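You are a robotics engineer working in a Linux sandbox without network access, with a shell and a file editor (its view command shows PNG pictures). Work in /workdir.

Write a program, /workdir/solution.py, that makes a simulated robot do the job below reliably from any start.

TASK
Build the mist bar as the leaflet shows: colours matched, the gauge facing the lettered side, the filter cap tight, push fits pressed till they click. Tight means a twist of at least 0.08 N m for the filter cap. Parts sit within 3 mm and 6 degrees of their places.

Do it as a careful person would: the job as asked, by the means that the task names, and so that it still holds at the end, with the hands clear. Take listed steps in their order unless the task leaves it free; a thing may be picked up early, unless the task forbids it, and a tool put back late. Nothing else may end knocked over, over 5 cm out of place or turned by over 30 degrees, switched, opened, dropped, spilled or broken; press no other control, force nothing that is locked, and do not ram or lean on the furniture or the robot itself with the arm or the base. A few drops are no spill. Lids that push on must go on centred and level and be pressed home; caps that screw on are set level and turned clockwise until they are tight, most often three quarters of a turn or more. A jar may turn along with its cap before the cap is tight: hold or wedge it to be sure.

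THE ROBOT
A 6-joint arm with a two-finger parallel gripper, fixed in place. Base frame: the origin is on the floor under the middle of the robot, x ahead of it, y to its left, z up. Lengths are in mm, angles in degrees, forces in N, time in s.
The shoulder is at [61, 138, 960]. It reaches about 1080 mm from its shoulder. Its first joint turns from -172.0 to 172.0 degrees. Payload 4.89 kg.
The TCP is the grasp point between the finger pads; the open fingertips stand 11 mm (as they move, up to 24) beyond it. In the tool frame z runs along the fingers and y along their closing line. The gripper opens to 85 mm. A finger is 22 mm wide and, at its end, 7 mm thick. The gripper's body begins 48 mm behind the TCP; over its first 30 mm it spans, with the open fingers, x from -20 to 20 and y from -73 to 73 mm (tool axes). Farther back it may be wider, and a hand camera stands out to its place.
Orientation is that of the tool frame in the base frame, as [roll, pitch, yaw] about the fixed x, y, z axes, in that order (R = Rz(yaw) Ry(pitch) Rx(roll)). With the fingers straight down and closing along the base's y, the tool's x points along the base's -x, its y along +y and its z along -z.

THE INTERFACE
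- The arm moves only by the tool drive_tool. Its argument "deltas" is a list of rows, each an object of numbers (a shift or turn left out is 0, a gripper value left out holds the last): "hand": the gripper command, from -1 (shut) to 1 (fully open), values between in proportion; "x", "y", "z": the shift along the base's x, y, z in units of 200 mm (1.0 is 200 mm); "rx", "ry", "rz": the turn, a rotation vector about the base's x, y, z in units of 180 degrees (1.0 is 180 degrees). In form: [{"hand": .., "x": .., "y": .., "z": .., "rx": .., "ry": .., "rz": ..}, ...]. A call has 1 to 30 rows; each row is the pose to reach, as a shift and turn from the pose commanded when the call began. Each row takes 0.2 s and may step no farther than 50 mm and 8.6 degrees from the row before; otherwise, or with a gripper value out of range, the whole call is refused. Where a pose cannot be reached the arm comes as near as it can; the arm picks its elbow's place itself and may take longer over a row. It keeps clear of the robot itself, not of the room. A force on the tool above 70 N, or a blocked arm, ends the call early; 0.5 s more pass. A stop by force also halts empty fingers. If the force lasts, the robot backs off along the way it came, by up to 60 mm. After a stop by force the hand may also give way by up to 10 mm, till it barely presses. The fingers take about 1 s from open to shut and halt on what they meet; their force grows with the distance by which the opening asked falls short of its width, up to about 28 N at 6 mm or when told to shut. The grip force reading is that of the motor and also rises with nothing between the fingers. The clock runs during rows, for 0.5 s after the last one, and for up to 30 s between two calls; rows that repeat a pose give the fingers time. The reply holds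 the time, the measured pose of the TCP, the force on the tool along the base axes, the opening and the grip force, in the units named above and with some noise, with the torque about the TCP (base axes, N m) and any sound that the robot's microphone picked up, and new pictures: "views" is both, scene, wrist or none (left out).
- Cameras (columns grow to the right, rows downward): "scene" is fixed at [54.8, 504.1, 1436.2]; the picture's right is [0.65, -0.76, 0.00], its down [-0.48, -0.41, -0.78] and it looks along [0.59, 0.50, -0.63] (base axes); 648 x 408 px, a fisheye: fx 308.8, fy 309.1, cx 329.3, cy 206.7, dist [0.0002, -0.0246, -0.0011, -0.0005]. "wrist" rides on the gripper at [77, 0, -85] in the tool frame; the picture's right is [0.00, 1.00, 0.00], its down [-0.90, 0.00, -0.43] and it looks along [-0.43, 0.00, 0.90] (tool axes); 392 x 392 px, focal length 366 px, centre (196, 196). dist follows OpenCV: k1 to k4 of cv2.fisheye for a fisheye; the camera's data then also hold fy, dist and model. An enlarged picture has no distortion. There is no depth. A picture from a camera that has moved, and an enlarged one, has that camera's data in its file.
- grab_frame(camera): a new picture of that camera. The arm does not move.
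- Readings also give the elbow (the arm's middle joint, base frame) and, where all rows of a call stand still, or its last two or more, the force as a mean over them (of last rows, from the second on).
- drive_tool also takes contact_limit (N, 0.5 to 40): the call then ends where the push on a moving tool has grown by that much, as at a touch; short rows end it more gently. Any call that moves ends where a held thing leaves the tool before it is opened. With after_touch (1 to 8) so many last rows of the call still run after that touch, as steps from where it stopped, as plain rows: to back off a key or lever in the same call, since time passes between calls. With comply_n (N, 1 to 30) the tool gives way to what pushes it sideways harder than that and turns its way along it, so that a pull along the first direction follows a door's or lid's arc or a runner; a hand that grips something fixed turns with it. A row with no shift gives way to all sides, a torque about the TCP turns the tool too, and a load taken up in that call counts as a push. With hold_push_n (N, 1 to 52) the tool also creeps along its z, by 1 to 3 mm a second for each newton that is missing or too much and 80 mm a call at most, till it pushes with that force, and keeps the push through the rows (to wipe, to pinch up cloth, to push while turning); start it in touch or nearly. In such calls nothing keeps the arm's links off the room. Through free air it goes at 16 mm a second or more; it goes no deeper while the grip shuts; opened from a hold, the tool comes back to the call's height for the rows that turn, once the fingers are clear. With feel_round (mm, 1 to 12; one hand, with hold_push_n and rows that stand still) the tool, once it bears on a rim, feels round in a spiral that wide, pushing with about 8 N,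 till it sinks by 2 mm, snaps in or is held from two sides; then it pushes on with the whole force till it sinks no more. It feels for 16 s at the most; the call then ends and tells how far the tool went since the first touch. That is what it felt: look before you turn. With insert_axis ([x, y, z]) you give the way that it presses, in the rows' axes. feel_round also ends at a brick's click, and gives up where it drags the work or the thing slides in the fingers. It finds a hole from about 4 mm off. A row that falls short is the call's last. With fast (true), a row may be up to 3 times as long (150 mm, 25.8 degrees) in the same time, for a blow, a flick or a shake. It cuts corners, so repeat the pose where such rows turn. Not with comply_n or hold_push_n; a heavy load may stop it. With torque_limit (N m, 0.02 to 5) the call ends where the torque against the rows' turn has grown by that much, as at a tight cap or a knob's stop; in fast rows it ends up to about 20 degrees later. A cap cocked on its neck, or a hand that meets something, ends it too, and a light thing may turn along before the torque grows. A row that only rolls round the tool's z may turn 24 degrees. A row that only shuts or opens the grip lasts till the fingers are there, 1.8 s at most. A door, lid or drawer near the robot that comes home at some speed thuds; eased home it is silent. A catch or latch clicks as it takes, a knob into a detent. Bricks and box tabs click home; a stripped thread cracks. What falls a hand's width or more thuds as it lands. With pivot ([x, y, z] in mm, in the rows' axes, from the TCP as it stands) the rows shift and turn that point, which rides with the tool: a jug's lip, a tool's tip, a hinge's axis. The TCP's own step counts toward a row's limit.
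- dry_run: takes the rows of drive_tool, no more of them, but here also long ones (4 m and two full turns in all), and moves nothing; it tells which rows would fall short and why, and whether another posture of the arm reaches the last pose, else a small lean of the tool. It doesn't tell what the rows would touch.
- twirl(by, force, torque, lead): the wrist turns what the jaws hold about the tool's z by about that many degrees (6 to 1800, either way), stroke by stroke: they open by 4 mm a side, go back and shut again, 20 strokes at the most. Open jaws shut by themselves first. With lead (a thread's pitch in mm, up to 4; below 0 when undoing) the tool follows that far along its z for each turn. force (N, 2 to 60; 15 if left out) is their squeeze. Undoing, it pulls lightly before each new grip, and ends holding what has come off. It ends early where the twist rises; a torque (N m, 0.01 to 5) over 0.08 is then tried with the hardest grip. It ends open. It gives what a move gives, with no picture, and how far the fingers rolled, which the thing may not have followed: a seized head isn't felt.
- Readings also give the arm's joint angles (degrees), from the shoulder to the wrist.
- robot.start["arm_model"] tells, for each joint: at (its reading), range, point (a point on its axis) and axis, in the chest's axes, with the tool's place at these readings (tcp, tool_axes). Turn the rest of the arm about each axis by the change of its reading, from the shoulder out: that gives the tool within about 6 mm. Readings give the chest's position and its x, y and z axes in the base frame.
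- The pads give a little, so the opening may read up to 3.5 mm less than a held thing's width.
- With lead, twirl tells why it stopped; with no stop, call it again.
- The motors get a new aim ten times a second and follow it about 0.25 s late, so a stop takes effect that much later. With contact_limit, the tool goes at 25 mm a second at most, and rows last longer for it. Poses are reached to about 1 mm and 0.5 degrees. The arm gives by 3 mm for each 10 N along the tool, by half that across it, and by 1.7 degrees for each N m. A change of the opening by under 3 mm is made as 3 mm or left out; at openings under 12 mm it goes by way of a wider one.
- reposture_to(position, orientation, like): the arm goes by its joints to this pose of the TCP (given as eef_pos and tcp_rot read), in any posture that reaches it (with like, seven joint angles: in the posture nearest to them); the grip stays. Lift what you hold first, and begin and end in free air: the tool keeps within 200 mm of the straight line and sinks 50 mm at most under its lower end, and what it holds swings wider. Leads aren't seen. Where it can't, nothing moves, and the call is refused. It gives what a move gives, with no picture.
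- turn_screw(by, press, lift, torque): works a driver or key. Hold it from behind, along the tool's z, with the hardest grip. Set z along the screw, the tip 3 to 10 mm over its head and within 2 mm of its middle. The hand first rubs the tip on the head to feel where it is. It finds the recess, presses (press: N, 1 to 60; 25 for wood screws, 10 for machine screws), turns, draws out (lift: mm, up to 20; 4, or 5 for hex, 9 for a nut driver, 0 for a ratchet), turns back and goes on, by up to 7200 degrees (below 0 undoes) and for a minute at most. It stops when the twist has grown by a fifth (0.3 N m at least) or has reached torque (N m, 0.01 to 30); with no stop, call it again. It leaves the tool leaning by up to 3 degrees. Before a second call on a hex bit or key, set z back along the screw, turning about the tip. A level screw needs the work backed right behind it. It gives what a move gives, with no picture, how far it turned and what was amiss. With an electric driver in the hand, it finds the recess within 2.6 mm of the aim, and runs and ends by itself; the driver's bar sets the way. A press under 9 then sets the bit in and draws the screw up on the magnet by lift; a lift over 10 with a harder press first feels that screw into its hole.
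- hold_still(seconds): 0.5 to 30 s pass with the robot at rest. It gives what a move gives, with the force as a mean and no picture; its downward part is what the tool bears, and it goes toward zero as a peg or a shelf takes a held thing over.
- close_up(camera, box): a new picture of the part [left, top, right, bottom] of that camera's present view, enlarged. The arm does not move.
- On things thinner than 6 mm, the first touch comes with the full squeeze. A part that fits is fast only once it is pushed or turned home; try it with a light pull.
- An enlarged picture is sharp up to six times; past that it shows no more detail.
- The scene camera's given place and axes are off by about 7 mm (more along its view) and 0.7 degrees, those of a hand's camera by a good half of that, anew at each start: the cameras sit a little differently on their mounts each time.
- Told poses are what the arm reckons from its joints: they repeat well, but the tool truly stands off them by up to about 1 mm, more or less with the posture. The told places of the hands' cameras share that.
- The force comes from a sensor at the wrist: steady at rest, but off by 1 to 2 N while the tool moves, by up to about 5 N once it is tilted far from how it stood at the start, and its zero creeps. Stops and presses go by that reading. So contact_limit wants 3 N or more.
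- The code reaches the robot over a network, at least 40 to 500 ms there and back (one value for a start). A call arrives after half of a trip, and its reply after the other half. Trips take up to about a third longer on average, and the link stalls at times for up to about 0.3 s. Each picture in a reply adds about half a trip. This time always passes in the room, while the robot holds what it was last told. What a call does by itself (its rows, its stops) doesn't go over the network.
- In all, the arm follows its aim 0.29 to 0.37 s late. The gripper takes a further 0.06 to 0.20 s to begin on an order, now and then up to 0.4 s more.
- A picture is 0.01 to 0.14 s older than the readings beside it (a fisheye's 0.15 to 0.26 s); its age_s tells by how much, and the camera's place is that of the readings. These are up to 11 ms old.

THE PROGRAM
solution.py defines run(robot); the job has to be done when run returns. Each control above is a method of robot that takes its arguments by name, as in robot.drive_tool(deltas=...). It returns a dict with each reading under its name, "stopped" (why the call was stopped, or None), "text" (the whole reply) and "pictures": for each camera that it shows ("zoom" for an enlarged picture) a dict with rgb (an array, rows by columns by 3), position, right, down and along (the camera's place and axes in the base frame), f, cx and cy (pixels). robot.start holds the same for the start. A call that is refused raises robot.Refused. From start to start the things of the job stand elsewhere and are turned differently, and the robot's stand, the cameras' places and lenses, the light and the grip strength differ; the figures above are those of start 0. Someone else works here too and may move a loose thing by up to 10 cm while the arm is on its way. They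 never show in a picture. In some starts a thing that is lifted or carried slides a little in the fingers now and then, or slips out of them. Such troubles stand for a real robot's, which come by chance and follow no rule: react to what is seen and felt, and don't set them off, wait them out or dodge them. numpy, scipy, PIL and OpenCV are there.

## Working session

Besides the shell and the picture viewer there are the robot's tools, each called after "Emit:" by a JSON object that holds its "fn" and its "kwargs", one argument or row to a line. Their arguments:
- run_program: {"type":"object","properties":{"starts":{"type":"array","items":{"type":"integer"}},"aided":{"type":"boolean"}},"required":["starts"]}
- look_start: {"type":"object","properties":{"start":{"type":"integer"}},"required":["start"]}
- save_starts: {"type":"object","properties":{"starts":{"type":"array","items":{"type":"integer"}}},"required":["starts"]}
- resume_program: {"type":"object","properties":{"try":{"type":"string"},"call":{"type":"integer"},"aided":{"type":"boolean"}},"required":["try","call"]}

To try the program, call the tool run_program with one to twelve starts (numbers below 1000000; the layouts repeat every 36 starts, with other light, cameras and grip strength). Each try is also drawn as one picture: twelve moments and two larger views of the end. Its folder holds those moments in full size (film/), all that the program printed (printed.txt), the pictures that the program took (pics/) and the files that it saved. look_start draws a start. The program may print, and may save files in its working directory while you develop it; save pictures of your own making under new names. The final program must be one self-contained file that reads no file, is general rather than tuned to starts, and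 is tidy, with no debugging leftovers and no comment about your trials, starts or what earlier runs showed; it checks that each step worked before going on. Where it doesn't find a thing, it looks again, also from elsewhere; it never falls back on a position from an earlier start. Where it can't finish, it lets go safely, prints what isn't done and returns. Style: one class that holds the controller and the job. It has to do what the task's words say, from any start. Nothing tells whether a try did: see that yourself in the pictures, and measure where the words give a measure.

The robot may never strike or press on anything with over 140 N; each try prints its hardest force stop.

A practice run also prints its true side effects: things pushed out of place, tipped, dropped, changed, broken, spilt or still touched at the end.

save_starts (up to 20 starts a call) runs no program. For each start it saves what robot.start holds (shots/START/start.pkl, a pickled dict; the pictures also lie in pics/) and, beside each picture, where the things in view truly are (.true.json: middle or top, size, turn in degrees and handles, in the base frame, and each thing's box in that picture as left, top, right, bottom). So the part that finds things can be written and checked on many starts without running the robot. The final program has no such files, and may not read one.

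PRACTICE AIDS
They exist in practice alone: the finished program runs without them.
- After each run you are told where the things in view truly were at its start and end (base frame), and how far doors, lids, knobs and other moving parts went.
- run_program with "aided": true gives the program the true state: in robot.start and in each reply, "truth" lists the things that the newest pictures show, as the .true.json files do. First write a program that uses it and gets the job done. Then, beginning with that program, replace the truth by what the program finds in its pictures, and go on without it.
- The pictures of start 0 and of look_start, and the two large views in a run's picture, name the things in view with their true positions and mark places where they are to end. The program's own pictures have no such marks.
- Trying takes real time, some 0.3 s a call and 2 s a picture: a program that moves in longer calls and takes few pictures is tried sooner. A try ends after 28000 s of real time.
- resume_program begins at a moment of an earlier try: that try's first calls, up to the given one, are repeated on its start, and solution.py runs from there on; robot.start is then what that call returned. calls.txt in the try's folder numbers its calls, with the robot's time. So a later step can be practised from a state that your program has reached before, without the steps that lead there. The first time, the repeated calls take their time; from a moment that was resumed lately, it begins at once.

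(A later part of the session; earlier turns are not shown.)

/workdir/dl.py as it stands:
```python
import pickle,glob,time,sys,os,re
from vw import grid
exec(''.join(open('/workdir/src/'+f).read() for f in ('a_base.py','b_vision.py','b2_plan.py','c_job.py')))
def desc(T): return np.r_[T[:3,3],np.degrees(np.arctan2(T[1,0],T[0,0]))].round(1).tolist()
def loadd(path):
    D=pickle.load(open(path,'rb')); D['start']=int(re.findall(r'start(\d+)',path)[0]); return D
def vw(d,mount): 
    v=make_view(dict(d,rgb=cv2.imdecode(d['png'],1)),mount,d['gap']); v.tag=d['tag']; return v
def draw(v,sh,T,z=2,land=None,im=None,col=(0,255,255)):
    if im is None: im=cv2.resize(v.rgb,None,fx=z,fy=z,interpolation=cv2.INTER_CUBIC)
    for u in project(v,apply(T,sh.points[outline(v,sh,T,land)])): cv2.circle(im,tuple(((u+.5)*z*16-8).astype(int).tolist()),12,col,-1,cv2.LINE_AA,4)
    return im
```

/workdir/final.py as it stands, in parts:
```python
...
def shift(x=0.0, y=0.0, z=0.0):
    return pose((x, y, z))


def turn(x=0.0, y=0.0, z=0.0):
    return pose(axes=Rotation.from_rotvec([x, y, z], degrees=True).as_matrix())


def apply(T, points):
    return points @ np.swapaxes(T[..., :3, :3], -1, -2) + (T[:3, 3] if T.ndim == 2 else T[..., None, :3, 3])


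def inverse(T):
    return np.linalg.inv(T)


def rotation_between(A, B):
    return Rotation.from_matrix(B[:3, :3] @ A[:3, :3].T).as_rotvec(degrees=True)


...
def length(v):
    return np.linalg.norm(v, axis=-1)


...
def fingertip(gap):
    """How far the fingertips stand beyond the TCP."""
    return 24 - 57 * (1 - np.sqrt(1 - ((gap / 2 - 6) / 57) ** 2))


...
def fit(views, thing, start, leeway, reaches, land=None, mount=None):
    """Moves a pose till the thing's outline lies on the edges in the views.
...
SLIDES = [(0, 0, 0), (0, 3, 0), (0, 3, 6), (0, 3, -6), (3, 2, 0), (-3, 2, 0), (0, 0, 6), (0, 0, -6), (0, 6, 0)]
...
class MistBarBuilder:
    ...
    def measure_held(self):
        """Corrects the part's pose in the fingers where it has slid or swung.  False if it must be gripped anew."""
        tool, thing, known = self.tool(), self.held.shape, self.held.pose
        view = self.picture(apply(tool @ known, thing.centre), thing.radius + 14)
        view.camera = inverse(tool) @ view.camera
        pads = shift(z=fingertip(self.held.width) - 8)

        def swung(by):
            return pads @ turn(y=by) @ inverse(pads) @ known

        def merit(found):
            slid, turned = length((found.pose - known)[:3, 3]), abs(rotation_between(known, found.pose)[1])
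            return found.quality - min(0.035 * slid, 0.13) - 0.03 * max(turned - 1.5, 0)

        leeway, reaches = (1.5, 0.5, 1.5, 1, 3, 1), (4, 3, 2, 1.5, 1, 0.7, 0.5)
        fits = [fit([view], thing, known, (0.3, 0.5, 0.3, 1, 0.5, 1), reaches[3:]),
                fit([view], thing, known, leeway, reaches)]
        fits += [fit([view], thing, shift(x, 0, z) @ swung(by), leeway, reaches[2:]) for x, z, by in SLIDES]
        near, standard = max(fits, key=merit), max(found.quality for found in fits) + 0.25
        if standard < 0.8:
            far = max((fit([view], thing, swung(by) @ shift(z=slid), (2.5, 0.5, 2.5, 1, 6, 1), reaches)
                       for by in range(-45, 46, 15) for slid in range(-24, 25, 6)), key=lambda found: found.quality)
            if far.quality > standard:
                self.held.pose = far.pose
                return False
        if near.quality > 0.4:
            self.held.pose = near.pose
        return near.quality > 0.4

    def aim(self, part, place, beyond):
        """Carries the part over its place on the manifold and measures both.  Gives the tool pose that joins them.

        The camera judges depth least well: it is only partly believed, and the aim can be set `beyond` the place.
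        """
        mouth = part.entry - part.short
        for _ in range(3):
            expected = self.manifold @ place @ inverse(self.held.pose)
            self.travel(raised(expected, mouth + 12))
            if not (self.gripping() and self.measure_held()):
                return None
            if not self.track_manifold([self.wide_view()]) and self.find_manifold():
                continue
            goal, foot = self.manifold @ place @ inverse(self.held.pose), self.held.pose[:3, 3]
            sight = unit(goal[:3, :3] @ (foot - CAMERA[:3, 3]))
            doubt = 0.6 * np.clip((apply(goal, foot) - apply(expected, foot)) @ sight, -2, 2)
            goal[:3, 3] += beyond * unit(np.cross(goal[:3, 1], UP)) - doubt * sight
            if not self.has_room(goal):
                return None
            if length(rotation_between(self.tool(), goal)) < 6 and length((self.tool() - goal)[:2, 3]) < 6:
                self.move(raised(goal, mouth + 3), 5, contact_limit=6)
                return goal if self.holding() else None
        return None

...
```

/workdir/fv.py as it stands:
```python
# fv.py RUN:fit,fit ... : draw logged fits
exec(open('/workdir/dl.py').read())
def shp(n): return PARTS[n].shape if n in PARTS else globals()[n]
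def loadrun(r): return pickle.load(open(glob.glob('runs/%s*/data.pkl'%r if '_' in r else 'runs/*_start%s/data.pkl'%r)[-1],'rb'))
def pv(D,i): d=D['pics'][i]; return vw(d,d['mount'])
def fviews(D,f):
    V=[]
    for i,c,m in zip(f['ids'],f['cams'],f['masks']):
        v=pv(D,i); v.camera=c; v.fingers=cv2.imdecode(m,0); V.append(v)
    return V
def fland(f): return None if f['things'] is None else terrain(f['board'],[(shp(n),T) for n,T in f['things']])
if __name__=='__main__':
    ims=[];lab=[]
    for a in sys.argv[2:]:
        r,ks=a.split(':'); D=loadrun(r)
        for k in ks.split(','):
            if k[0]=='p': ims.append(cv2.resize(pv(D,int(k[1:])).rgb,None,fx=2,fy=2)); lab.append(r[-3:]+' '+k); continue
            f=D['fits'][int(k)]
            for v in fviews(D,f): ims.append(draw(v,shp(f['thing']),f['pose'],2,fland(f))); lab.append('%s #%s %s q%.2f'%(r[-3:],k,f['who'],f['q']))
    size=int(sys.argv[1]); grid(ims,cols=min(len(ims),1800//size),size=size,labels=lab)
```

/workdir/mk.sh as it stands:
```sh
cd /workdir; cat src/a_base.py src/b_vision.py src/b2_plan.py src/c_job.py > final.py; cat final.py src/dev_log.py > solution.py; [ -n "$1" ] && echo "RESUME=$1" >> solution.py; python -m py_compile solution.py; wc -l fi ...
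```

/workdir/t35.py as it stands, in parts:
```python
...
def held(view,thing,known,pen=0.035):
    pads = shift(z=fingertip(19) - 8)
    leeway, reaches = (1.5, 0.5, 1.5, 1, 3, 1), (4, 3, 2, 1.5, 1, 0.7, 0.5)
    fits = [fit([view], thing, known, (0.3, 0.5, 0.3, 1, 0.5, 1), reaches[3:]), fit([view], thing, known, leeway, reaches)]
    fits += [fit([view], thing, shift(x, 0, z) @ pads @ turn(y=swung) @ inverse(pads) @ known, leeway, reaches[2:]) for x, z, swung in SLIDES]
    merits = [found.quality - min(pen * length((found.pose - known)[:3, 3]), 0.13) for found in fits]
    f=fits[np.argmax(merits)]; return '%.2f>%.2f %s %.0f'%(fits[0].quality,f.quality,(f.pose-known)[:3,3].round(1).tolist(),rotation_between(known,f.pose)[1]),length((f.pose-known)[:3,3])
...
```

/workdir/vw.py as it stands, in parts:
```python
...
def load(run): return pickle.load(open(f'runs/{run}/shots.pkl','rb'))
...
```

```bash
cd /workdir && cat > t48.py <<'E'
exec(open('/workdir/fv.py').read().split("if __name__")[0])
out=[]
for path in sorted(glob.glob('runs/0[23]*_start*/data.pkl')):
    if path[5:8] not in sys.argv[1].split(','): continue
    D=pickle.load(open(path,'rb'))
    last=None
    for k,f in enumerate(D['fits']):
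        if f['who']!='measure_held': continue
        if f['q']>0.62 and length((f['pose']-f['start'])[:3,3])<4: continue
        v=fviews(D,f)[0]; thing=shp(f['thing']); known=f['start']
        gap=D['pics'][f['ids'][0]]['gap']; pads=shift(z=fingertip(gap)-8)
        sw=lambda by: pads@turn(y=by)@inverse(pads)@known
        leeway, reaches = (1.5, 0.5, 1.5, 1, 3, 1), (4, 3, 2, 1.5, 1, 0.7, 0.5)
        fits = [fit([v], thing, known, (0.3, 0.5, 0.3, 1, 0.5, 1), reaches[3:]), fit([v], thing, known, leeway, reaches)]
        fits += [fit([v], thing, shift(x, 0, z) @ sw(by), leeway, reaches[2:]) for x, z, by in SLIDES]
        best=max(fits,key=lambda x:x.quality)
        if best.quality>0.6: continue
        far=[fit([v], thing, sw(by) @ shift(z=slid), (2.5, 0.5, 2.5, 1, 6, 1), reaches) for by in range(-45, 46, 15) for slid in range(-24, 25, 6)]
        desc=lambda x:(x.quality,x.shown,length(apply(x.pose,thing.centre)-apply(known,thing.centre)),rotation_between(known,x.pose)[1])
        a=max(far,key=lambda x:x.quality); b=max(far,key=lambda x:x.quality*x.shown)
        print(path[5:-9],k,f['thing'],'gap %.0f'%gap,'| nom q%.2f s%d'%desc(fits[0])[:2],'| near q%.2f s%d d%.0f r%.0f'%desc(best),'| far q%.2f s%d d%.0f r%.0f'%desc(a),'| farL q%.2f s%d d%.0f r%.0f'%desc(b),flush=True)
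E
(python t48.py 025,028,030 > tmp/t48a.txt 2>&1 &) ; timeout 560 python t48.py 032,034,036,039 > tmp/t48b.txt 2>&1; cat tmp/t48a.txt tmp/t48b.txt | cut -c1-200
```

```text
025_start3054 62 gauge gap 18 | nom q0.40 s121 | near q0.50 s126 d1 r3 | far q0.68 s67 d5 r-29 | farL q0.47 s125 d1 r3
028_start3030 36 blue riser gap 15 | nom q0.56 s132 | near q0.56 s132 d0 r0 | far q0.53 s125 d9 r-30 | farL q0.51 s164 d15 r-7
030_start3042 26 red riser gap 15 | nom q0.28 s137 | near q0.34 s146 d3 r-2 | far q0.67 s143 d11 r-9 | farL q0.67 s143 d11 r-9
030_start3047 53 red nozzle gap 17 | nom q0.24 s105 | near q0.33 s108 d2 r7 | far q0.59 s24 d21 r-47 | farL q0.45 s123 d2 r-32
030_start3048 16 valve wheel gap 37 | nom q0.47 s139 | near q0.50 s137 d1 r-1 | far q0.52 s137 d1 r-1 | farL q0.52 s137 d1 r-1
032_start3059 31 yellow riser gap 15 | nom q0.27 s125 | near q0.42 s141 d8 r2 | far q0.81 s164 d19 r0 | farL q0.81 s164 d19 r0
032_start3059 39 blue riser gap 8 | nom q0.07 s42 | near q0.26 s68 d7 r5 | far q0.75 s83 d25 r-1 | farL q0.75 s83 d25 r-1
032_start3085 34 blue riser gap 15 | nom q0.58 s130 | near q0.59 s127 d0 r0 | far q0.56 s126 d3 r-0 | farL q0.43 s166 d11 r-29
034_start3067 30 red riser gap 15 | nom q0.28 s137 | near q0.43 s129 d3 r-4 | far q0.89 s129 d11 r-54 | farL q0.89 s129 d11 r-54
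034_start3070 17 valve wheel gap 37 | nom q0.42 s169 | near q0.52 s166 d1 r-4 | far q0.51 s162 d1 r-4 | farL q0.49 s172 d2 r-5
034_start3071 37 blue riser gap 15 | nom q0.49 s161 | near q0.57 s165 d5 r1 | far q0.66 s102 d18 r-6 | farL q0.63 s174 d10 r-2
036_start3074 67 gauge gap 18 | nom q0.13 s92 | near q0.22 s76 d5 r-2 | far q0.74 s98 d26 r-2 | farL q0.43 s170 d25 r34
036_start3077 36 blue riser gap 15 | nom q0.58 s131 | near q0.58 s131 d0 r-0 | far q0.56 s126 d2 r-1 | farL q0.48 s155 d6 r-4
036_start3082 10 filter cap gap 36 | nom q0.55 s177 | near q0.57 s175 d1 r1 | far q0.57 s175 d1 r1 | farL q0.56 s177 d0 r1
036_start3082 16 valve wheel gap 37 | nom q0.43 s128 | near q0.44 s128 d1 r0 | far q0.44 s129 d1 r-0 | farL q0.44 s129 d1 r-0
039_start3090 60 gauge gap 40 | nom q0.51 s108 | near q0.58 s108 d1 r1 | far q0.58 s126 d8 r28 | farL q0.58 s126 d8 r28
039_start3090 62 gauge gap 18 | nom q0.40 s119 | near q0.54 s110 d2 r-8 | far q0.79 s64 d9 r-41 | farL q0.52 s130 d1 r8
039_start3090 66 gauge gap 18 | nom q0.47 s129 | near q0.55 s117 d2 r-7 | far q0.80 s70 d6 r-29 | farL q0.53 s138 d1 r8
039_start3093 10 filter cap gap 35 | nom q0.56 s168 | near q0.58 s171 d1 r0 | far q0.58 s171 d1 r0 | farL q0.46 s234 d15 r-34
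```

```bash
cd /workdir && python - <<'E'
p='src/c_job.py'; s=open(p).read()
old=s[s.index("        near, standard = max(fits, key=merit)"):s.index("    def aim(self")]
new='''        near, best = max(fits, key=merit), max(fits, key=lambda found: found.quality)
        if best.quality < 0.55:
            far = max((fit([view], thing, swung(by) @ shift(z=slid), (2.5, 0.5, 2.5, 1, 6, 1), reaches)
                       for by in range(-45, 46, 15) for slid in range(-24, 25, 6)), key=lambda found: found.quality)
            if far.quality > best.quality + 0.25 and far.quality * far.shown > 1.4 * best.quality * best.shown:
                self.held.pose = far.pose
                return False
        if near.quality > 0.35:
            self.held.pose = near.pose
        return near.quality > 0.35

'''
s=s.replace(old,new); open(p,'w').write(s)
E
sh mk.sh; awk 'length>120' final.py; cp final.py tmp/final_v13.py; diff tmp/final_v12.py final.py; cat mk.sh
```

```text
1629 final.py
1354,1355c1354,1355
<         near, standard = max(fits, key=merit), max(found.quality for found in fits) + 0.25
<         if standard < 0.8:
---
>         near, best = max(fits, key=merit), max(fits, key=lambda found: found.quality)
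>         if best.quality < 0.55:
1358c1358
<             if far.quality > standard:
---
>             if far.quality > best.quality + 0.25 and far.quality * far.shown > 1.4 * best.quality * best.shown:
1361c1361
<         if near.quality > 0.4:
---
>         if near.quality > 0.35:
1363c1363
<         return near.quality > 0.4
---
>         return near.quality > 0.35
cd /workdir; cat src/a_base.py src/b_vision.py src/b2_plan.py src/c_job.py > final.py; cat final.py src/dev_log.py > solution.py; [ -n "$1" ] && echo "RESUME=$1" >> solution.py; python -m py_compile solution.py; wc -l final.py
```

Emit:
{"fn": "run_program", "kwargs": {
  "starts": [3094,3095,3096,3097,3098,3099,3100,3101,3102,3126]
}}

```text
start 3094: the program ran to its end; ended at 1574 s after 552 calls; force stops 0; side effects: mister gauge on the floor; picture: runs/040_start3094/film.png
truly, at the start (base frame, mm): mist bar manifold middle [548.0, 407.0, 760.0], turned -65.0 degrees; filter cartridge middle [551.0, 583.0, 754.0], turned 20.0 degrees; riser pipe middle [736.0, 284.0, 739.0], turned -151.0 degrees; mist nozzle middle [767.0, 385.0, 741.0], turned -106.0 degrees; riser pipe middle [761.0, 224.0, 763.0], turned -44.0 degrees; mist nozzle middle [841.0, 278.0, 741.0], turned -60.0 degrees; riser pipe middle [804.0, 183.0, 769.0], turned -44.0 degrees; filter cap middle [453.0, 667.0, 747.0], turned 98.0 degrees; valve wheel middle [562.0, 654.0, 743.0], turned 74.0 degrees; pressure gauge middle [273.0, 535.0, 741.0], turned -107.0 degrees; mist bar board middle [586.0, 439.0, 732.0], turned -44.0 degrees
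truly, at the end (base frame, mm): mist bar manifold middle [548.0, 407.0, 760.0], turned -65.0 degrees; riser pipe middle [540.0, 425.0, 782.0], turned -138.0 degrees; mist nozzle middle [540.0, 425.0, 811.0], turned -7.0 degrees; riser pipe middle [561.0, 380.0, 788.0], turned -10.0 degrees; mist nozzle middle [561.0, 380.0, 824.0], turned -128.0 degrees; riser pipe middle [583.0, 335.0, 794.0], turned -7.0 degrees; mist nozzle middle [583.0, 335.0, 835.0], turned -165.0 degrees; filter cap middle [497.0, 515.0, 786.0], turned 97.0 degrees; valve wheel middle [518.0, 470.0, 789.0], turned 116.0 degrees; pressure gauge middle [282.0, 544.0, 16.0], turned 179.0 degrees; mist bar board middle [586.0, 439.0, 732.0], turned -44.0 degrees
truly, parts that move: saucers drawer slides from 0 (shut) to 270 (open) mm: 0 at the start, 0 to 0 on the way, 0 at the end
Not done: gauge
final leans [0.1, 0.4, 0.2]

start 3095: the program ran to its end; ended at 1166 s after 369 calls; force stops 0; side effects: none; picture: runs/040_start3095/film.png
truly, at the start (base frame, mm): mist bar manifold middle [672.0, 396.0, 760.0], turned -47.0 degrees; filter cartridge middle [533.0, 537.0, 754.0], turned 168.0 degrees; riser pipe middle [832.0, 230.0, 739.0], turned 72.0 degrees; riser pipe middle [844.0, 174.0, 763.0], turned -47.0 degrees; riser pipe middle [885.0, 130.0, 769.0], turned -47.0 degrees; filter cap middle [327.0, 561.0, 747.0], turned 76.0 degrees; valve wheel middle [925.0, 213.0, 743.0], turned 81.0 degrees; pressure gauge middle [461.0, 604.0, 741.0], turned -166.0 degrees
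truly, at the end (base frame, mm): mist bar manifold middle [672.0, 397.0, 760.0], turned -47.0 degrees; riser pipe middle [658.0, 411.0, 782.0], turned -171.0 degrees; mist nozzle middle [628.0, 455.0, 810.0], turned 4.0 degrees; riser pipe middle [693.0, 374.0, 788.0], turned -41.0 degrees; riser pipe middle [727.0, 338.0, 794.0], turned -41.0 degrees; mist nozzle middle [816.0, 270.0, 742.0], turned -87.0 degrees; filter cap middle [590.0, 484.0, 786.0], turned 41.0 degrees; valve wheel middle [624.0, 447.0, 789.0], turned 43.0 degrees; pressure gauge middle [461.0, 604.0, 741.0], turned -166.0 degrees
truly, parts that move: saucers drawer slides from 0 (shut) to 270 (open) mm: 0 at the start, 0 to 0 on the way, 0 at the end
Not done: red nozzle, yellow nozzle, blue nozzle, gauge
final leans []

start 3096: the program ran to its end; ended at 1206 s after 403 calls; force stops 0; side effects: none; picture: runs/040_start3096/film.png
truly, at the start (base frame, mm): mist bar manifold middle [593.0, 446.0, 760.0], turned -43.0 degrees; filter cartridge middle [194.0, 571.0, 728.0], turned -41.0 degrees; riser pipe middle [790.0, 276.0, 739.0], turned -54.0 degrees; mist nozzle middle [593.0, 320.0, 741.0], turned -97.0 degrees; riser pipe middle [779.0, 235.0, 763.0], turned -43.0 degrees; mist nozzle middle [916.0, 184.0, 729.0], turned -88.0 degrees; riser pipe middle [823.0, 194.0, 769.0], turned -43.0 degrees; mist nozzle middle [656.0, 141.0, 730.0], turned 119.0 degrees; filter cap middle [261.0, 532.0, 742.0], turned 116.0 degrees; valve wheel middle [456.0, 341.0, 738.0], turned 133.0 degrees; pressure gauge middle [302.0, 601.0, 741.0], turned 122.0 degrees; mist bar board middle [603.0, 449.0, 732.0], turned -43.0 degrees
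truly, at the end (base frame, mm): mist bar manifold middle [593.0, 446.0, 760.0], turned -43.0 degrees; riser pipe middle [579.0, 459.0, 782.0], turned -18.0 degrees; mist nozzle middle [579.0, 459.0, 811.0], turned 108.0 degrees; riser pipe middle [615.0, 425.0, 788.0], turned -28.0 degrees; mist nozzle middle [615.0, 425.0, 823.0], turned -86.0 degrees; riser pipe middle [651.0, 391.0, 794.0], turned -41.0 degrees; mist nozzle middle [651.0, 391.0, 835.0], turned 37.0 degrees; filter cap middle [506.0, 528.0, 786.0], turned 102.0 degrees; valve wheel middle [542.0, 494.0, 789.0], turned 47.0 degrees; pressure gauge middle [688.0, 356.0, 788.0], turned -44.0 degrees; mist bar board middle [604.0, 449.0, 732.0], turned -43.0 degrees
The mist bar is built.
final leans [0.2, 1.0, 0.7]

start 3097: the program ran to its end; ended at 1134 s after 434 calls; force stops 0; side effects: none; picture: runs/040_start3097/film.png
truly, at the start (base frame, mm): mist bar manifold middle [598.0, 546.0, 760.0], turned -43.0 degrees; filter cartridge middle [291.0, 743.0, 754.0], turned -117.0 degrees; riser pipe middle [754.0, 321.0, 739.0], turned -78.0 degrees; mist nozzle middle [678.0, 219.0, 730.0], turned -175.0 degrees; riser pipe middle [788.0, 338.0, 763.0], turned -43.0 degrees; mist nozzle middle [684.0, 303.0, 742.0], turned 18.0 degrees; riser pipe middle [832.0, 297.0, 769.0], turned -43.0 degrees; mist nozzle middle [747.0, 265.0, 742.0], turned -23.0 degrees; filter cap middle [323.0, 572.0, 741.0], turned 21.0 degrees; valve wheel middle [457.0, 518.0, 743.0], turned 147.0 degrees; pressure gauge middle [448.0, 683.0, 741.0], turned -52.0 degrees; mist bar board middle [609.0, 549.0, 732.0], turned -43.0 degrees
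truly, at the end (base frame, mm): mist bar manifold middle [597.0, 546.0, 760.0], turned -43.0 degrees; riser pipe middle [583.0, 559.0, 782.0], turned -97.0 degrees; mist nozzle middle [583.0, 559.0, 811.0], turned 97.0 degrees; riser pipe middle [620.0, 526.0, 788.0], turned -32.0 degrees; mist nozzle middle [620.0, 526.0, 823.0], turned -150.0 degrees; riser pipe middle [657.0, 492.0, 794.0], turned -35.0 degrees; mist nozzle middle [657.0, 492.0, 835.0], turned -25.0 degrees; filter cap middle [509.0, 627.0, 786.0], turned 5.0 degrees; valve wheel middle [546.0, 593.0, 789.0], turned 93.0 degrees; pressure gauge middle [694.0, 458.0, 788.0], turned -42.0 degrees; mist bar board middle [609.0, 549.0, 732.0], turned -43.0 degrees
truly, parts that move: saucers drawer slides from 0 (shut) to 270 (open) mm: 0 at the start, 0 to 0 on the way, 0 at the end
The mist bar is built.
final leans [0.5, 0.6, 0.2]

start 3098: the program ran to its end; ended at 1091 s after 426 calls; force stops 0; side effects: none; picture: runs/040_start3098/film.png
truly, at the start (base frame, mm): mist bar manifold middle [521.0, 494.0, 760.0], turned -45.0 degrees; filter cartridge middle [252.0, 516.0, 742.0], turned -33.0 degrees; riser pipe middle [698.0, 237.0, 739.0], turned 134.0 degrees; mist nozzle middle [808.0, 318.0, 741.0], turned 69.0 degrees; riser pipe middle [702.0, 278.0, 763.0], turned -45.0 degrees; mist nozzle middle [747.0, 190.0, 741.0], turned -58.0 degrees; riser pipe middle [745.0, 236.0, 769.0], turned -45.0 degrees; mist nozzle middle [613.0, 506.0, 741.0], turned 168.0 degrees; filter cap middle [296.0, 636.0, 747.0], turned 41.0 degrees; valve wheel middle [519.0, 615.0, 743.0], turned 174.0 degrees; pressure gauge middle [488.0, 423.0, 741.0], turned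 -2.0 degrees; plant guide card middle [958.0, -216.0, 829.0], turned -113.0 degrees
truly, at the end (base frame, mm): mist bar manifold middle [521.0, 494.0, 760.0], turned -45.0 degrees; riser pipe middle [508.0, 508.0, 782.0], turned -119.0 degrees; mist nozzle middle [508.0, 508.0, 811.0], turned -124.0 degrees; riser pipe middle [543.0, 472.0, 788.0], turned -21.0 degrees; mist nozzle middle [543.0, 472.0, 823.0], turned -157.0 degrees; riser pipe middle [578.0, 437.0, 794.0], turned -28.0 degrees; mist nozzle middle [578.0, 437.0, 835.0], turned 14.0 degrees; filter cap middle [437.0, 578.0, 786.0], turned 54.0 degrees; valve wheel middle [472.0, 543.0, 789.0], turned 90.0 degrees; pressure gauge middle [614.0, 402.0, 788.0], turned -45.0 degrees; mist bar board middle [532.0, 497.0, 732.0], turned -45.0 degrees
truly, parts that move: saucers drawer slides from 0 (shut) to 270 (open) mm: 0 at the start, 0 to 0 on the way, 0 at the end
The mist bar is built.
final leans [0.2, 0.2, 0.7]

start 3099: the program ran to its end; ended at 1247 s after 461 calls; force stops 0; side effects: none; picture: runs/040_start3099/film.png
truly, at the start (base frame, mm): mist bar manifold middle [627.0, 665.0, 760.0], turned 139.0 degrees; filter cartridge middle [552.0, 556.0, 754.0], turned 152.0 degrees; riser pipe middle [796.0, 397.0, 739.0], turned 113.0 degrees; mist nozzle middle [839.0, 616.0, 741.0], turned 131.0 degrees; riser pipe middle [802.0, 444.0, 763.0], turned -41.0 degrees; mist nozzle middle [727.0, 475.0, 741.0], turned -60.0 degrees; riser pipe middle [847.0, 404.0, 769.0], turned -41.0 degrees; mist nozzle middle [644.0, 474.0, 741.0], turned -9.0 degrees; filter cap middle [434.0, 679.0, 747.0], turned 56.0 degrees; valve wheel middle [672.0,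 795.0, 743.0], turned -179.0 degrees; pressure gauge middle [264.0, 809.0, 741.0], turned -40.0 degrees
truly, at the end (base frame, mm): mist bar manifold middle [627.0, 665.0, 760.0], turned 139.0 degrees; riser pipe middle [642.0, 652.0, 782.0], turned -163.0 degrees; mist nozzle middle [642.0, 652.0, 811.0], turned -9.0 degrees; riser pipe middle [605.0, 685.0, 788.0], turned -18.0 degrees; mist nozzle middle [605.0, 685.0, 823.0], turned -163.0 degrees; riser pipe middle [567.0, 718.0, 794.0], turned -16.0 degrees; mist nozzle middle [567.0, 718.0, 835.0], turned -151.0 degrees; filter cap middle [717.0, 586.0, 786.0], turned 64.0 degrees; valve wheel middle [680.0, 619.0, 789.0], turned 138.0 degrees; pressure gauge middle [530.0, 751.0, 788.0], turned 139.0 degrees; mist bar board middle [619.0, 651.0, 732.0], turned -41.0 degrees; mist bar leaflet middle [923.0, 921.0, 853.0], turned -53.0 degrees
truly, parts that move: saucers drawer slides from 0 (shut) to 270 (open) mm: 0 at the start, 0 to 0 on the way, 0 at the end
The mist bar is built.
final leans [0.3, 0.3, 0.0]

start 3100: the program ran to its end; ended at 1070 s after 415 calls; force stops 0; side effects: none; picture: runs/040_start3100/film.png
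truly, at the start (base frame, mm): mist bar manifold middle [663.0, 423.0, 760.0], turned -45.0 degrees; filter cartridge middle [333.0, 579.0, 754.0], turned -138.0 degrees; riser pipe middle [892.0, 215.0, 739.0], turned -64.0 degrees; mist nozzle middle [877.0, 400.0, 741.0], turned -16.0 degrees; riser pipe middle [844.0, 207.0, 763.0], turned -45.0 degrees; mist nozzle middle [891.0, 54.0, 729.0], turned 148.0 degrees; riser pipe middle [886.0, 165.0, 769.0], turned -45.0 degrees; mist nozzle middle [917.0, 304.0, 741.0], turned -70.0 degrees; filter cap middle [618.0, 327.0, 747.0], turned 84.0 degrees; valve wheel middle [522.0, 674.0, 743.0], turned -21.0 degrees; pressure gauge middle [493.0, 486.0, 741.0], turned 42.0 degrees
truly, at the end (base frame, mm): mist bar manifold middle [663.0, 423.0, 760.0], turned -45.0 degrees; riser pipe middle [649.0, 437.0, 782.0], turned -121.0 degrees; mist nozzle middle [649.0, 437.0, 811.0], turned 146.0 degrees; riser pipe middle [684.0, 401.0, 788.0], turned -37.0 degrees; mist nozzle middle [684.0, 401.0, 823.0], turned -110.0 degrees; riser pipe middle [720.0, 366.0, 794.0], turned -26.0 degrees; mist nozzle middle [720.0, 366.0, 835.0], turned -33.0 degrees; filter cap middle [578.0, 507.0, 786.0], turned 108.0 degrees; valve wheel middle [613.0, 472.0, 789.0], turned -90.0 degrees; pressure gauge middle [755.0, 331.0, 788.0], turned -45.0 degrees; mist bar board middle [674.0, 426.0, 732.0], turned -45.0 degrees
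truly, parts that move: saucers drawer slides from 0 (shut) to 270 (open) mm: 0 at the start, 0 to 0 on the way, 0 at the end
The mist bar is built.
final leans [0.2, 0.2, 0.7]

start 3101: the program ran to its end; ended at 1154 s after 427 calls; force stops 0; side effects: none; picture: runs/040_start3101/film.png
truly, at the start (base frame, mm): mist bar manifold middle [594.0, 453.0, 760.0], turned -56.0 degrees; filter cartridge middle [457.0, 672.0, 754.0], turned -42.0 degrees; riser pipe middle [758.0, 228.0, 739.0], turned -128.0 degrees; mist nozzle middle [697.0, 144.0, 729.0], turned -117.0 degrees; riser pipe middle [809.0, 245.0, 763.0], turned -45.0 degrees; mist nozzle middle [746.0, 143.0, 742.0], turned -87.0 degrees; riser pipe middle [851.0, 203.0, 769.0], turned -45.0 degrees; mist nozzle middle [816.0, 493.0, 741.0], turned -169.0 degrees; filter cap middle [343.0, 647.0, 747.0], turned 145.0 degrees; valve wheel middle [748.0, 486.0, 743.0], turned -137.0 degrees; pressure gauge middle [483.0, 381.0, 737.0], turned 19.0 degrees
truly, at the end (base frame, mm): mist bar manifold middle [594.0, 453.0, 760.0], turned -56.0 degrees; riser pipe middle [584.0, 469.0, 782.0], turned -27.0 degrees; mist nozzle middle [584.0, 469.0, 811.0], turned -140.0 degrees; riser pipe middle [611.0, 427.0, 788.0], turned -27.0 degrees; mist nozzle middle [611.0, 427.0, 823.0], turned -101.0 degrees; riser pipe middle [639.0, 386.0, 794.0], turned -39.0 degrees; mist nozzle middle [639.0, 386.0, 835.0], turned -157.0 degrees; filter cap middle [528.0, 552.0, 786.0], turned 135.0 degrees; valve wheel middle [556.0, 510.0, 789.0], turned -56.0 degrees; pressure gauge middle [667.0, 344.0, 788.0], turned -56.0 degrees; mist bar board middle [640.0, 465.0, 732.0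], turned -45.0 degrees
The mist bar is built.
final leans [0.2, 0.1, 0.4]

start 3102: the program ran to its end; ended at 1295 s after 430 calls; force stops 0; side effects: none; picture: runs/040_start3102/film.png
truly, at the start (base frame, mm): mist bar manifold middle [583.0, 423.0, 760.0], turned -45.0 degrees; filter cartridge middle [470.0, 587.0, 754.0], turned -158.0 degrees; riser pipe middle [805.0, 232.0, 739.0], turned -143.0 degrees; mist nozzle middle [636.0, 126.0, 729.0], turned -131.0 degrees; riser pipe middle [762.0, 206.0, 763.0], turned -45.0 degrees; mist nozzle middle [848.0, 292.0, 742.0], turned 115.0 degrees; riser pipe middle [805.0, 163.0, 769.0], turned -45.0 degrees; mist nozzle middle [785.0, 122.0, 742.0], turned 111.0 degrees; filter cap middle [596.0, 568.0, 747.0], turned 54.0 degrees; valve wheel middle [521.0, 352.0, 743.0], turned -82.0 degrees; pressure gauge middle [373.0, 428.0, 741.0], turned 110.0 degrees
truly, at the end (base frame, mm): mist bar manifold middle [583.0, 423.0, 760.0], turned -45.0 degrees; riser pipe middle [569.0, 437.0, 782.0], turned -106.0 degrees; mist nozzle middle [569.0, 437.0, 811.0], turned 4.0 degrees; riser pipe middle [604.0, 401.0, 788.0], turned -39.0 degrees; mist nozzle middle [604.0, 401.0, 823.0], turned -174.0 degrees; riser pipe middle [639.0, 366.0, 794.0], turned -30.0 degrees; mist nozzle middle [639.0, 366.0, 835.0], turned -170.0 degrees; filter cap middle [499.0, 508.0, 786.0], turned 30.0 degrees; valve wheel middle [534.0, 473.0, 789.0], turned -135.0 degrees; pressure gauge middle [675.0, 330.0, 788.0], turned -45.0 degrees; mist bar board middle [594.0, 426.0, 732.0], turned -45.0 degrees
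The mist bar is built.
final leans [0.4, 0.2, 0.3]

start 3126: the program ran to its end; ended at 1237 s after 433 calls; force stops 0; side effects: none; picture: runs/040_start3126/film.png
truly, at the start (base frame, mm): mist bar manifold middle [666.0, 572.0, 760.0], turned 20.0 degrees; filter cartridge middle [450.0, 512.0, 754.0], turned -1.0 degrees; riser pipe middle [768.0, 304.0, 739.0], turned 109.0 degrees; mist nozzle middle [698.0, 370.0, 741.0], turned 54.0 degrees; riser pipe middle [773.0, 349.0, 763.0], turned -45.0 degrees; riser pipe middle [815.0, 306.0, 769.0], turned -45.0 degrees; mist nozzle middle [730.0, 166.0, 729.0], turned 10.0 degrees; filter cap middle [518.0, 729.0, 747.0], turned -29.0 degrees; valve wheel middle [536.0, 393.0, 736.0], turned 143.0 degrees; pressure gauge middle [417.0, 603.0, 741.0], turned -104.0 degrees
truly, at the end (base frame, mm): mist bar manifold middle [666.0, 572.0, 760.0], turned 20.0 degrees; riser pipe middle [648.0, 565.0, 782.0], turned -51.0 degrees; mist nozzle middle [648.0, 565.0, 811.0], turned -137.0 degrees; riser pipe middle [695.0, 582.0, 788.0], turned -17.0 degrees; mist nozzle middle [694.0, 582.0, 823.0], turned 133.0 degrees; riser pipe middle [742.0, 599.0, 794.0], turned -18.0 degrees; mist nozzle middle [742.0, 599.0, 835.0], turned -81.0 degrees; filter cap middle [554.0, 531.0, 786.0], turned -46.0 degrees; valve wheel middle [601.0, 548.0, 789.0], turned 111.0 degrees; pressure gauge middle [788.0, 616.0, 788.0], turned 21.0 degrees; mist bar board middle [603.0, 568.0, 732.0], turned -45.0 degrees; mist bar leaflet middle [889.0, 900.0, 853.0], turned -52.0 degrees
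The mist bar is built.
final leans [0.3, 0.7, 0.5]
```

```bash
cd /workdir; cat sl.sh; python st.py 040 30 | cut -c1-220 | head -70
```

```text
# sl.sh RUN FROM TO : short log between two times
grep -v -E 'nudge|seen_at_seat|  rec |has_room True|array' runs/$1/log.txt | sed 's/the force on the tool changed by as much as was asked; the commanded pose now lies on the row.s line, as far along as the tool got/TOUCH/; s/np.float64//g' | cut -c1-190 | awk -v a=$2 -v b=$3 '$1>=a && $1<=b'
start3094 1573.6 519 plans 12 | pick#9 fcap q0.69; held#22 rris 52>38 w15 q0.57>0.87 d3.8 r4; SLIP@983.2 ggau; thud@983.2; 985.3 ASIDE ggau; thud@985.3; 1176.7 search_top False; 1533.2 search False
start3095 1165.8 248 plans 10 | pick#41 rnoz q0.04; 794.8 pick False; 816.4 search True; SLIP@838.0 rnoz; 840.4 lay_down False; 840.4 ASIDE rnoz; 862.7 search True; SLIP@894.1 rnoz; 898.5 lay_down False; 898.5 ASIDE rnoz
start3096 1205.4 134 plans 12 | pick#9 fcap q0.65
start3097 1133.8 164 plans 13 | pick#9 fcap q0.63
start3098 1091.0 159 plans 14 | pick#9 fcap q0.69; pick#15 vwhe q0.00; 479.4 pick False; 498.4 search True
start3099 1246.8 155 plans 14 | pick#9 fcap q0.00; 397.1 pick False; 417.8 search True; reach@1204.5
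start3100 1069.8 140 plans 12 | 
start3101 1153.7 179 plans 12 | 
start3102 1294.3 161 plans 14 | pick#9 fcap q0.69
start3126 1236.5 179 plans 14 | pick#9 fcap q0.68; pick#21 rris q0.02; 577.3 pick False; 597.5 search True; pick#24 rris q0.28; 644.9 pick False; 665.9 search True; held#64 ggau 15>15 w18 q0.21>0.4 d3.1 r2; feel ggau
find_bench [0.48 0.48 0.49 0.58 0.73]
calibrate [0.78 0.78 0.78 0.87 0.91]
get_bearings [0.46 0.49 0.52 0.55 0.6 ]
pick [0.   0.66 0.79 0.89 0.96]
measure_held [0.21 0.62 0.67 0.8  0.93]
track_manifold [0.61 0.67 0.72 0.84 0.93]
seen_at_seat [0.1  0.14 0.19 0.7  0.84]
cartridge [0, 0, 0, 0, 0, 0, 0, 0, 0, 1]
cap [0, 0, 0, 0, 0, 0, 0, 0, 0, 1]
wheel [21, 22, 22, 22, 22, 23, 23, 24, 24, 25]
riser [14, 14, 14, 14, 15, 15, 15, 15, 15, 16, 16, 16, 16, 16, 16, 16, 16, 16, 17, 17, 17, 17, 17, 17, 17, 18, 18, 18, 18, 20]
nozzle [11, 11, 12, 12, 12, 12, 12, 12, 13, 13, 13, 13, 13, 13, 14, 14, 14, 14, 14, 14, 14, 14, 14, 14, 14, 14, 16]
gauge [0, 0, 0, 1, 17, 17, 18, 18, 18, 19, 20, 21]
```

View /workdir/runs/040_start3094/film.png

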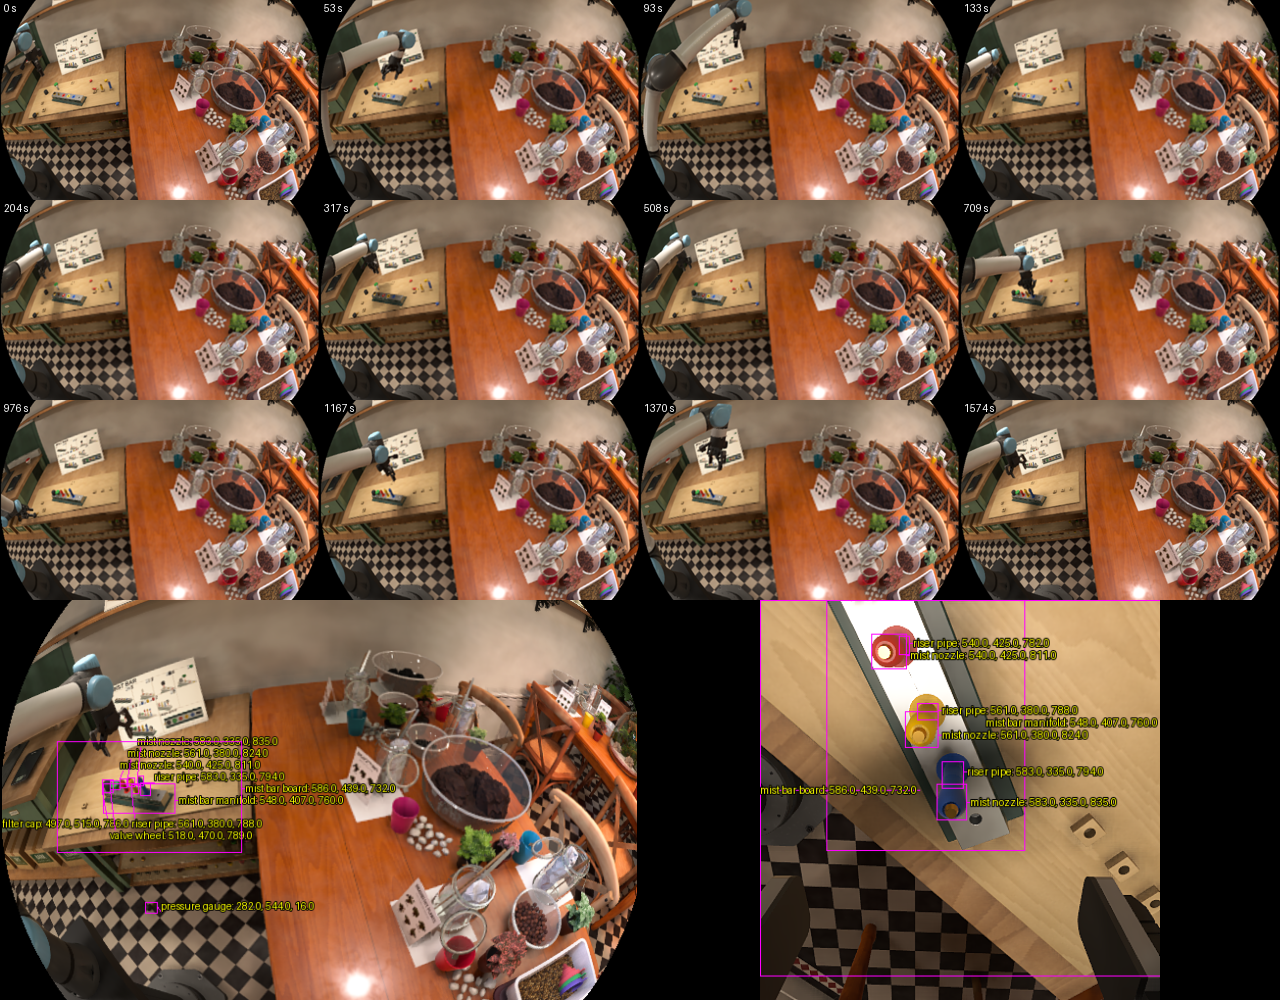

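View /workdir/runs/040_start3095/film.png

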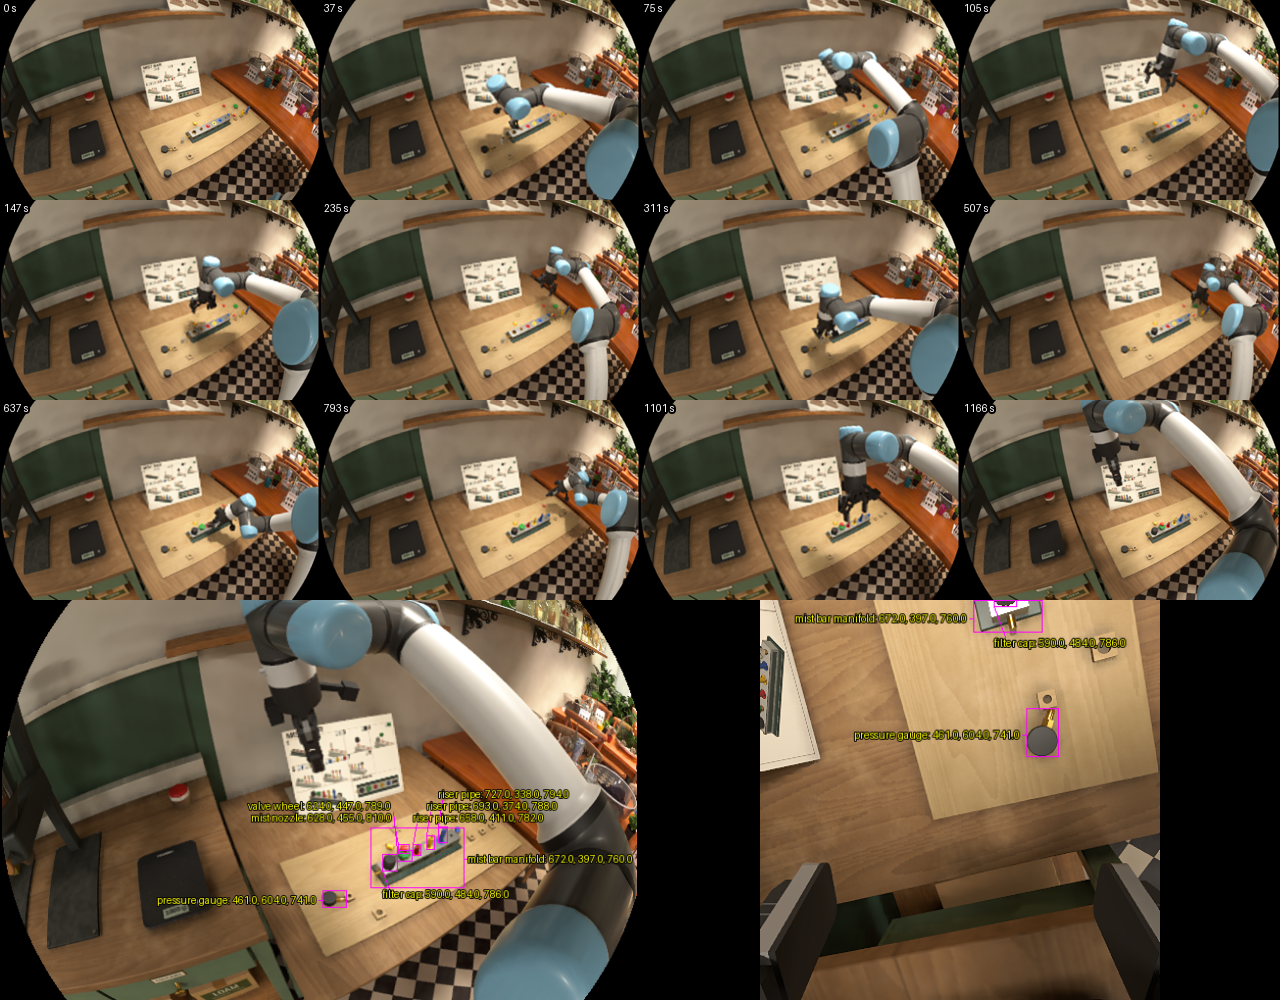

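```bash
cd /workdir && sh sl.sh 040_start3094 940 1000 | head -70; grep -n "" runs/040_start3094/calls.txt | awk '$0 ~ / 9[78][0-9]\./' | cut -c1-260 | head -30
```

```text
 941.2     call 357 drive_tool stopped in row 4: TOUCH F [-2.8, -1.3, 1.6] gap 18.7
 942.6 [357] lower (6.4, 'F', [-0.1, 0.2, 0.1], 'gap', 18.7)
 946.6 [360] ease_in 4.5
 947.9     call 362 drive_tool heard: snap F [-3.0, -1.5, 9.3] gap 18.7
 949.3 [362] ease_in 5.1
 952.0 [364] insert blue nozzle True
 952.0 [364] fit_in blue nozzle True
 955.3 [366] carry blue nozzle (True, 'left at', [75.5, 0.5, 65.2])
 968.2   fit#58 track_manifold MANIFOLD_TOP q0.92 shown 1014 d [0.1, 0.2, -0.3] rot [0.0, 0.0, 0.2]
 968.2 [371] look_at_seat blue nozzle lean 0.3
 968.2 [371] confirm blue nozzle True
 968.2 [371] add blue nozzle True
 968.2 [371] plan gauge tilt 44>44 w40 cost1.8/11.5 open 56,49 final
 975.6   fit#61 pick gauge q0.89 shown 175 d [-0.1, 0.0, -0.2] rot [0.0, -0.0, -0.3]
 979.1 [375] lower (-0.3, 'F', [1.5, -0.2, -2.6], 'gap', 56.3)
 983.2 [377] pick gauge True
 983.2     call 378 drive_tool heard: thud, thud|stopped in row 7: the held thing left the tool; the commanded pose is now the measured one F [-1.4, -1.7, -1.2] gap 5.3
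 985.3 [378] fit_in gauge False
 985.3 [378] set_aside [261.9, 538.6, 918.4, -177.8, 44.3, 163.9]
 985.3     call 379 drive_tool heard: thud, thud F [-1.6, -1.5, -1.0] gap 56.1
 989.0 [380] carry gauge (False, 'left at', [-233.3, -188.9, 132.0])
372:372 975.6 s drive_tool
373:373 975.8 s close_up
374:374 977.1 s drive_tool
375:375 979.1 s drive_tool
376:376 980.9 s drive_tool
377:377 983.2 s drive_tool
378:378 985.3 s drive_tool
379:379 987.4 s drive_tool
380:380 989.0 s drive_tool
```

```bash
cd /workdir && sh sl.sh 040_start3095 780 1170 | head -120
```

```text
 782.5   fit#38 track_manifold MANIFOLD_TOP q0.71 shown 1072 d [-0.0, 0.1, -0.4] rot [0.0, -0.0, 0.0]
 782.5 [263] look_at_seat blue riser lean 0.0
 782.5 [263] confirm blue riser True
 782.5 [263] add blue riser True
 782.5 [263] plan red nozzle tilt 37>52 w19 cost2.5/8.8 open 35,35 final
 794.8   fit#41 pick red nozzle q0.04 shown 130 d [1.7, 2.0, 0.0] rot [0.0, -0.0, -0.4]
 794.8 [266] pick red nozzle False
 816.4 [273] search red nozzle True
 816.4 [273] plan red nozzle tilt 0>0 w19 cost2.0/15.1 open 35,35 halt [729.8, 206.1, 741.5, 61.0, 90.0]
 829.6   fit#42 pick red nozzle q0.85 shown 166 d [0.1, -0.1, -0.0] rot [0.0, 0.0, 0.2]
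 833.6 [277] lower (-0.4, 'F', [-0.6, -0.1, 0.2], 'gap', 34.8)
 838.0 [279] pick red nozzle True
 838.0     call 280 drive_tool stopped in row 8: the held thing left the tool; the commanded pose is now the measured one F [-0.9, 0.5, -1.0] gap 0.0
 840.4 [280] lay_down False
 840.4 [280] set_aside [817.6, 201.0, 791.7, 180.0, 0.3, 137.1]
 844.1 [282] carry red nozzle (False, 'left at', [241.3, -27.2, 4.1])
 862.7 [289] search red nozzle True
 862.7 [289] plan red nozzle tilt 37>23 w29 cost5.0/20.2 open 45,45 halt [396.7, 568.2, 741.7, -119.5, 90.0]
 885.7   fit#43 pick red nozzle q0.92 shown 121 d [-0.4, -0.4, -0.0] rot [-0.0, 0.0, -0.2]
 889.7 [293] lower (0.1, 'F', [-1.5, 1.9, 1.4], 'gap', 44.9)
 894.1 [295] pick red nozzle True
 894.1     call 296 drive_tool stopped in row 18: the held thing left the tool; the commanded pose is now the measured one F [0.6, 0.9, 0.4] gap 0.0
 898.5 [296] lay_down False
 898.5 [296] set_aside [612.3, 474.3, 871.6, -178.9, -25.4, 152.5]
 902.0 [298] carry red nozzle (False, 'left at', [-101.8, 10.5, 79.8])
 958.8   fit#44 track_manifold MANIFOLD_TOP q0.89 shown 611 d [0.0, 0.1, 0.1] rot [0.0, 0.0, -0.0]
1001.0   fit#45 track_manifold MANIFOLD_TOP q0.91 shown 999 d [0.0, 0.0, -0.2] rot [-0.0, 0.0, -0.0]
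1044.3   fit#46 track_manifold MANIFOLD_TOP q0.80 shown 818 d [0.2, -0.1, -0.3] rot [-0.0, -0.0, -0.0]
1044.3 [331] search_top red nozzle False
1162.9 [368] search red nozzle False
1162.9 [368] add red nozzle False
1165.8 end cpu 248
```

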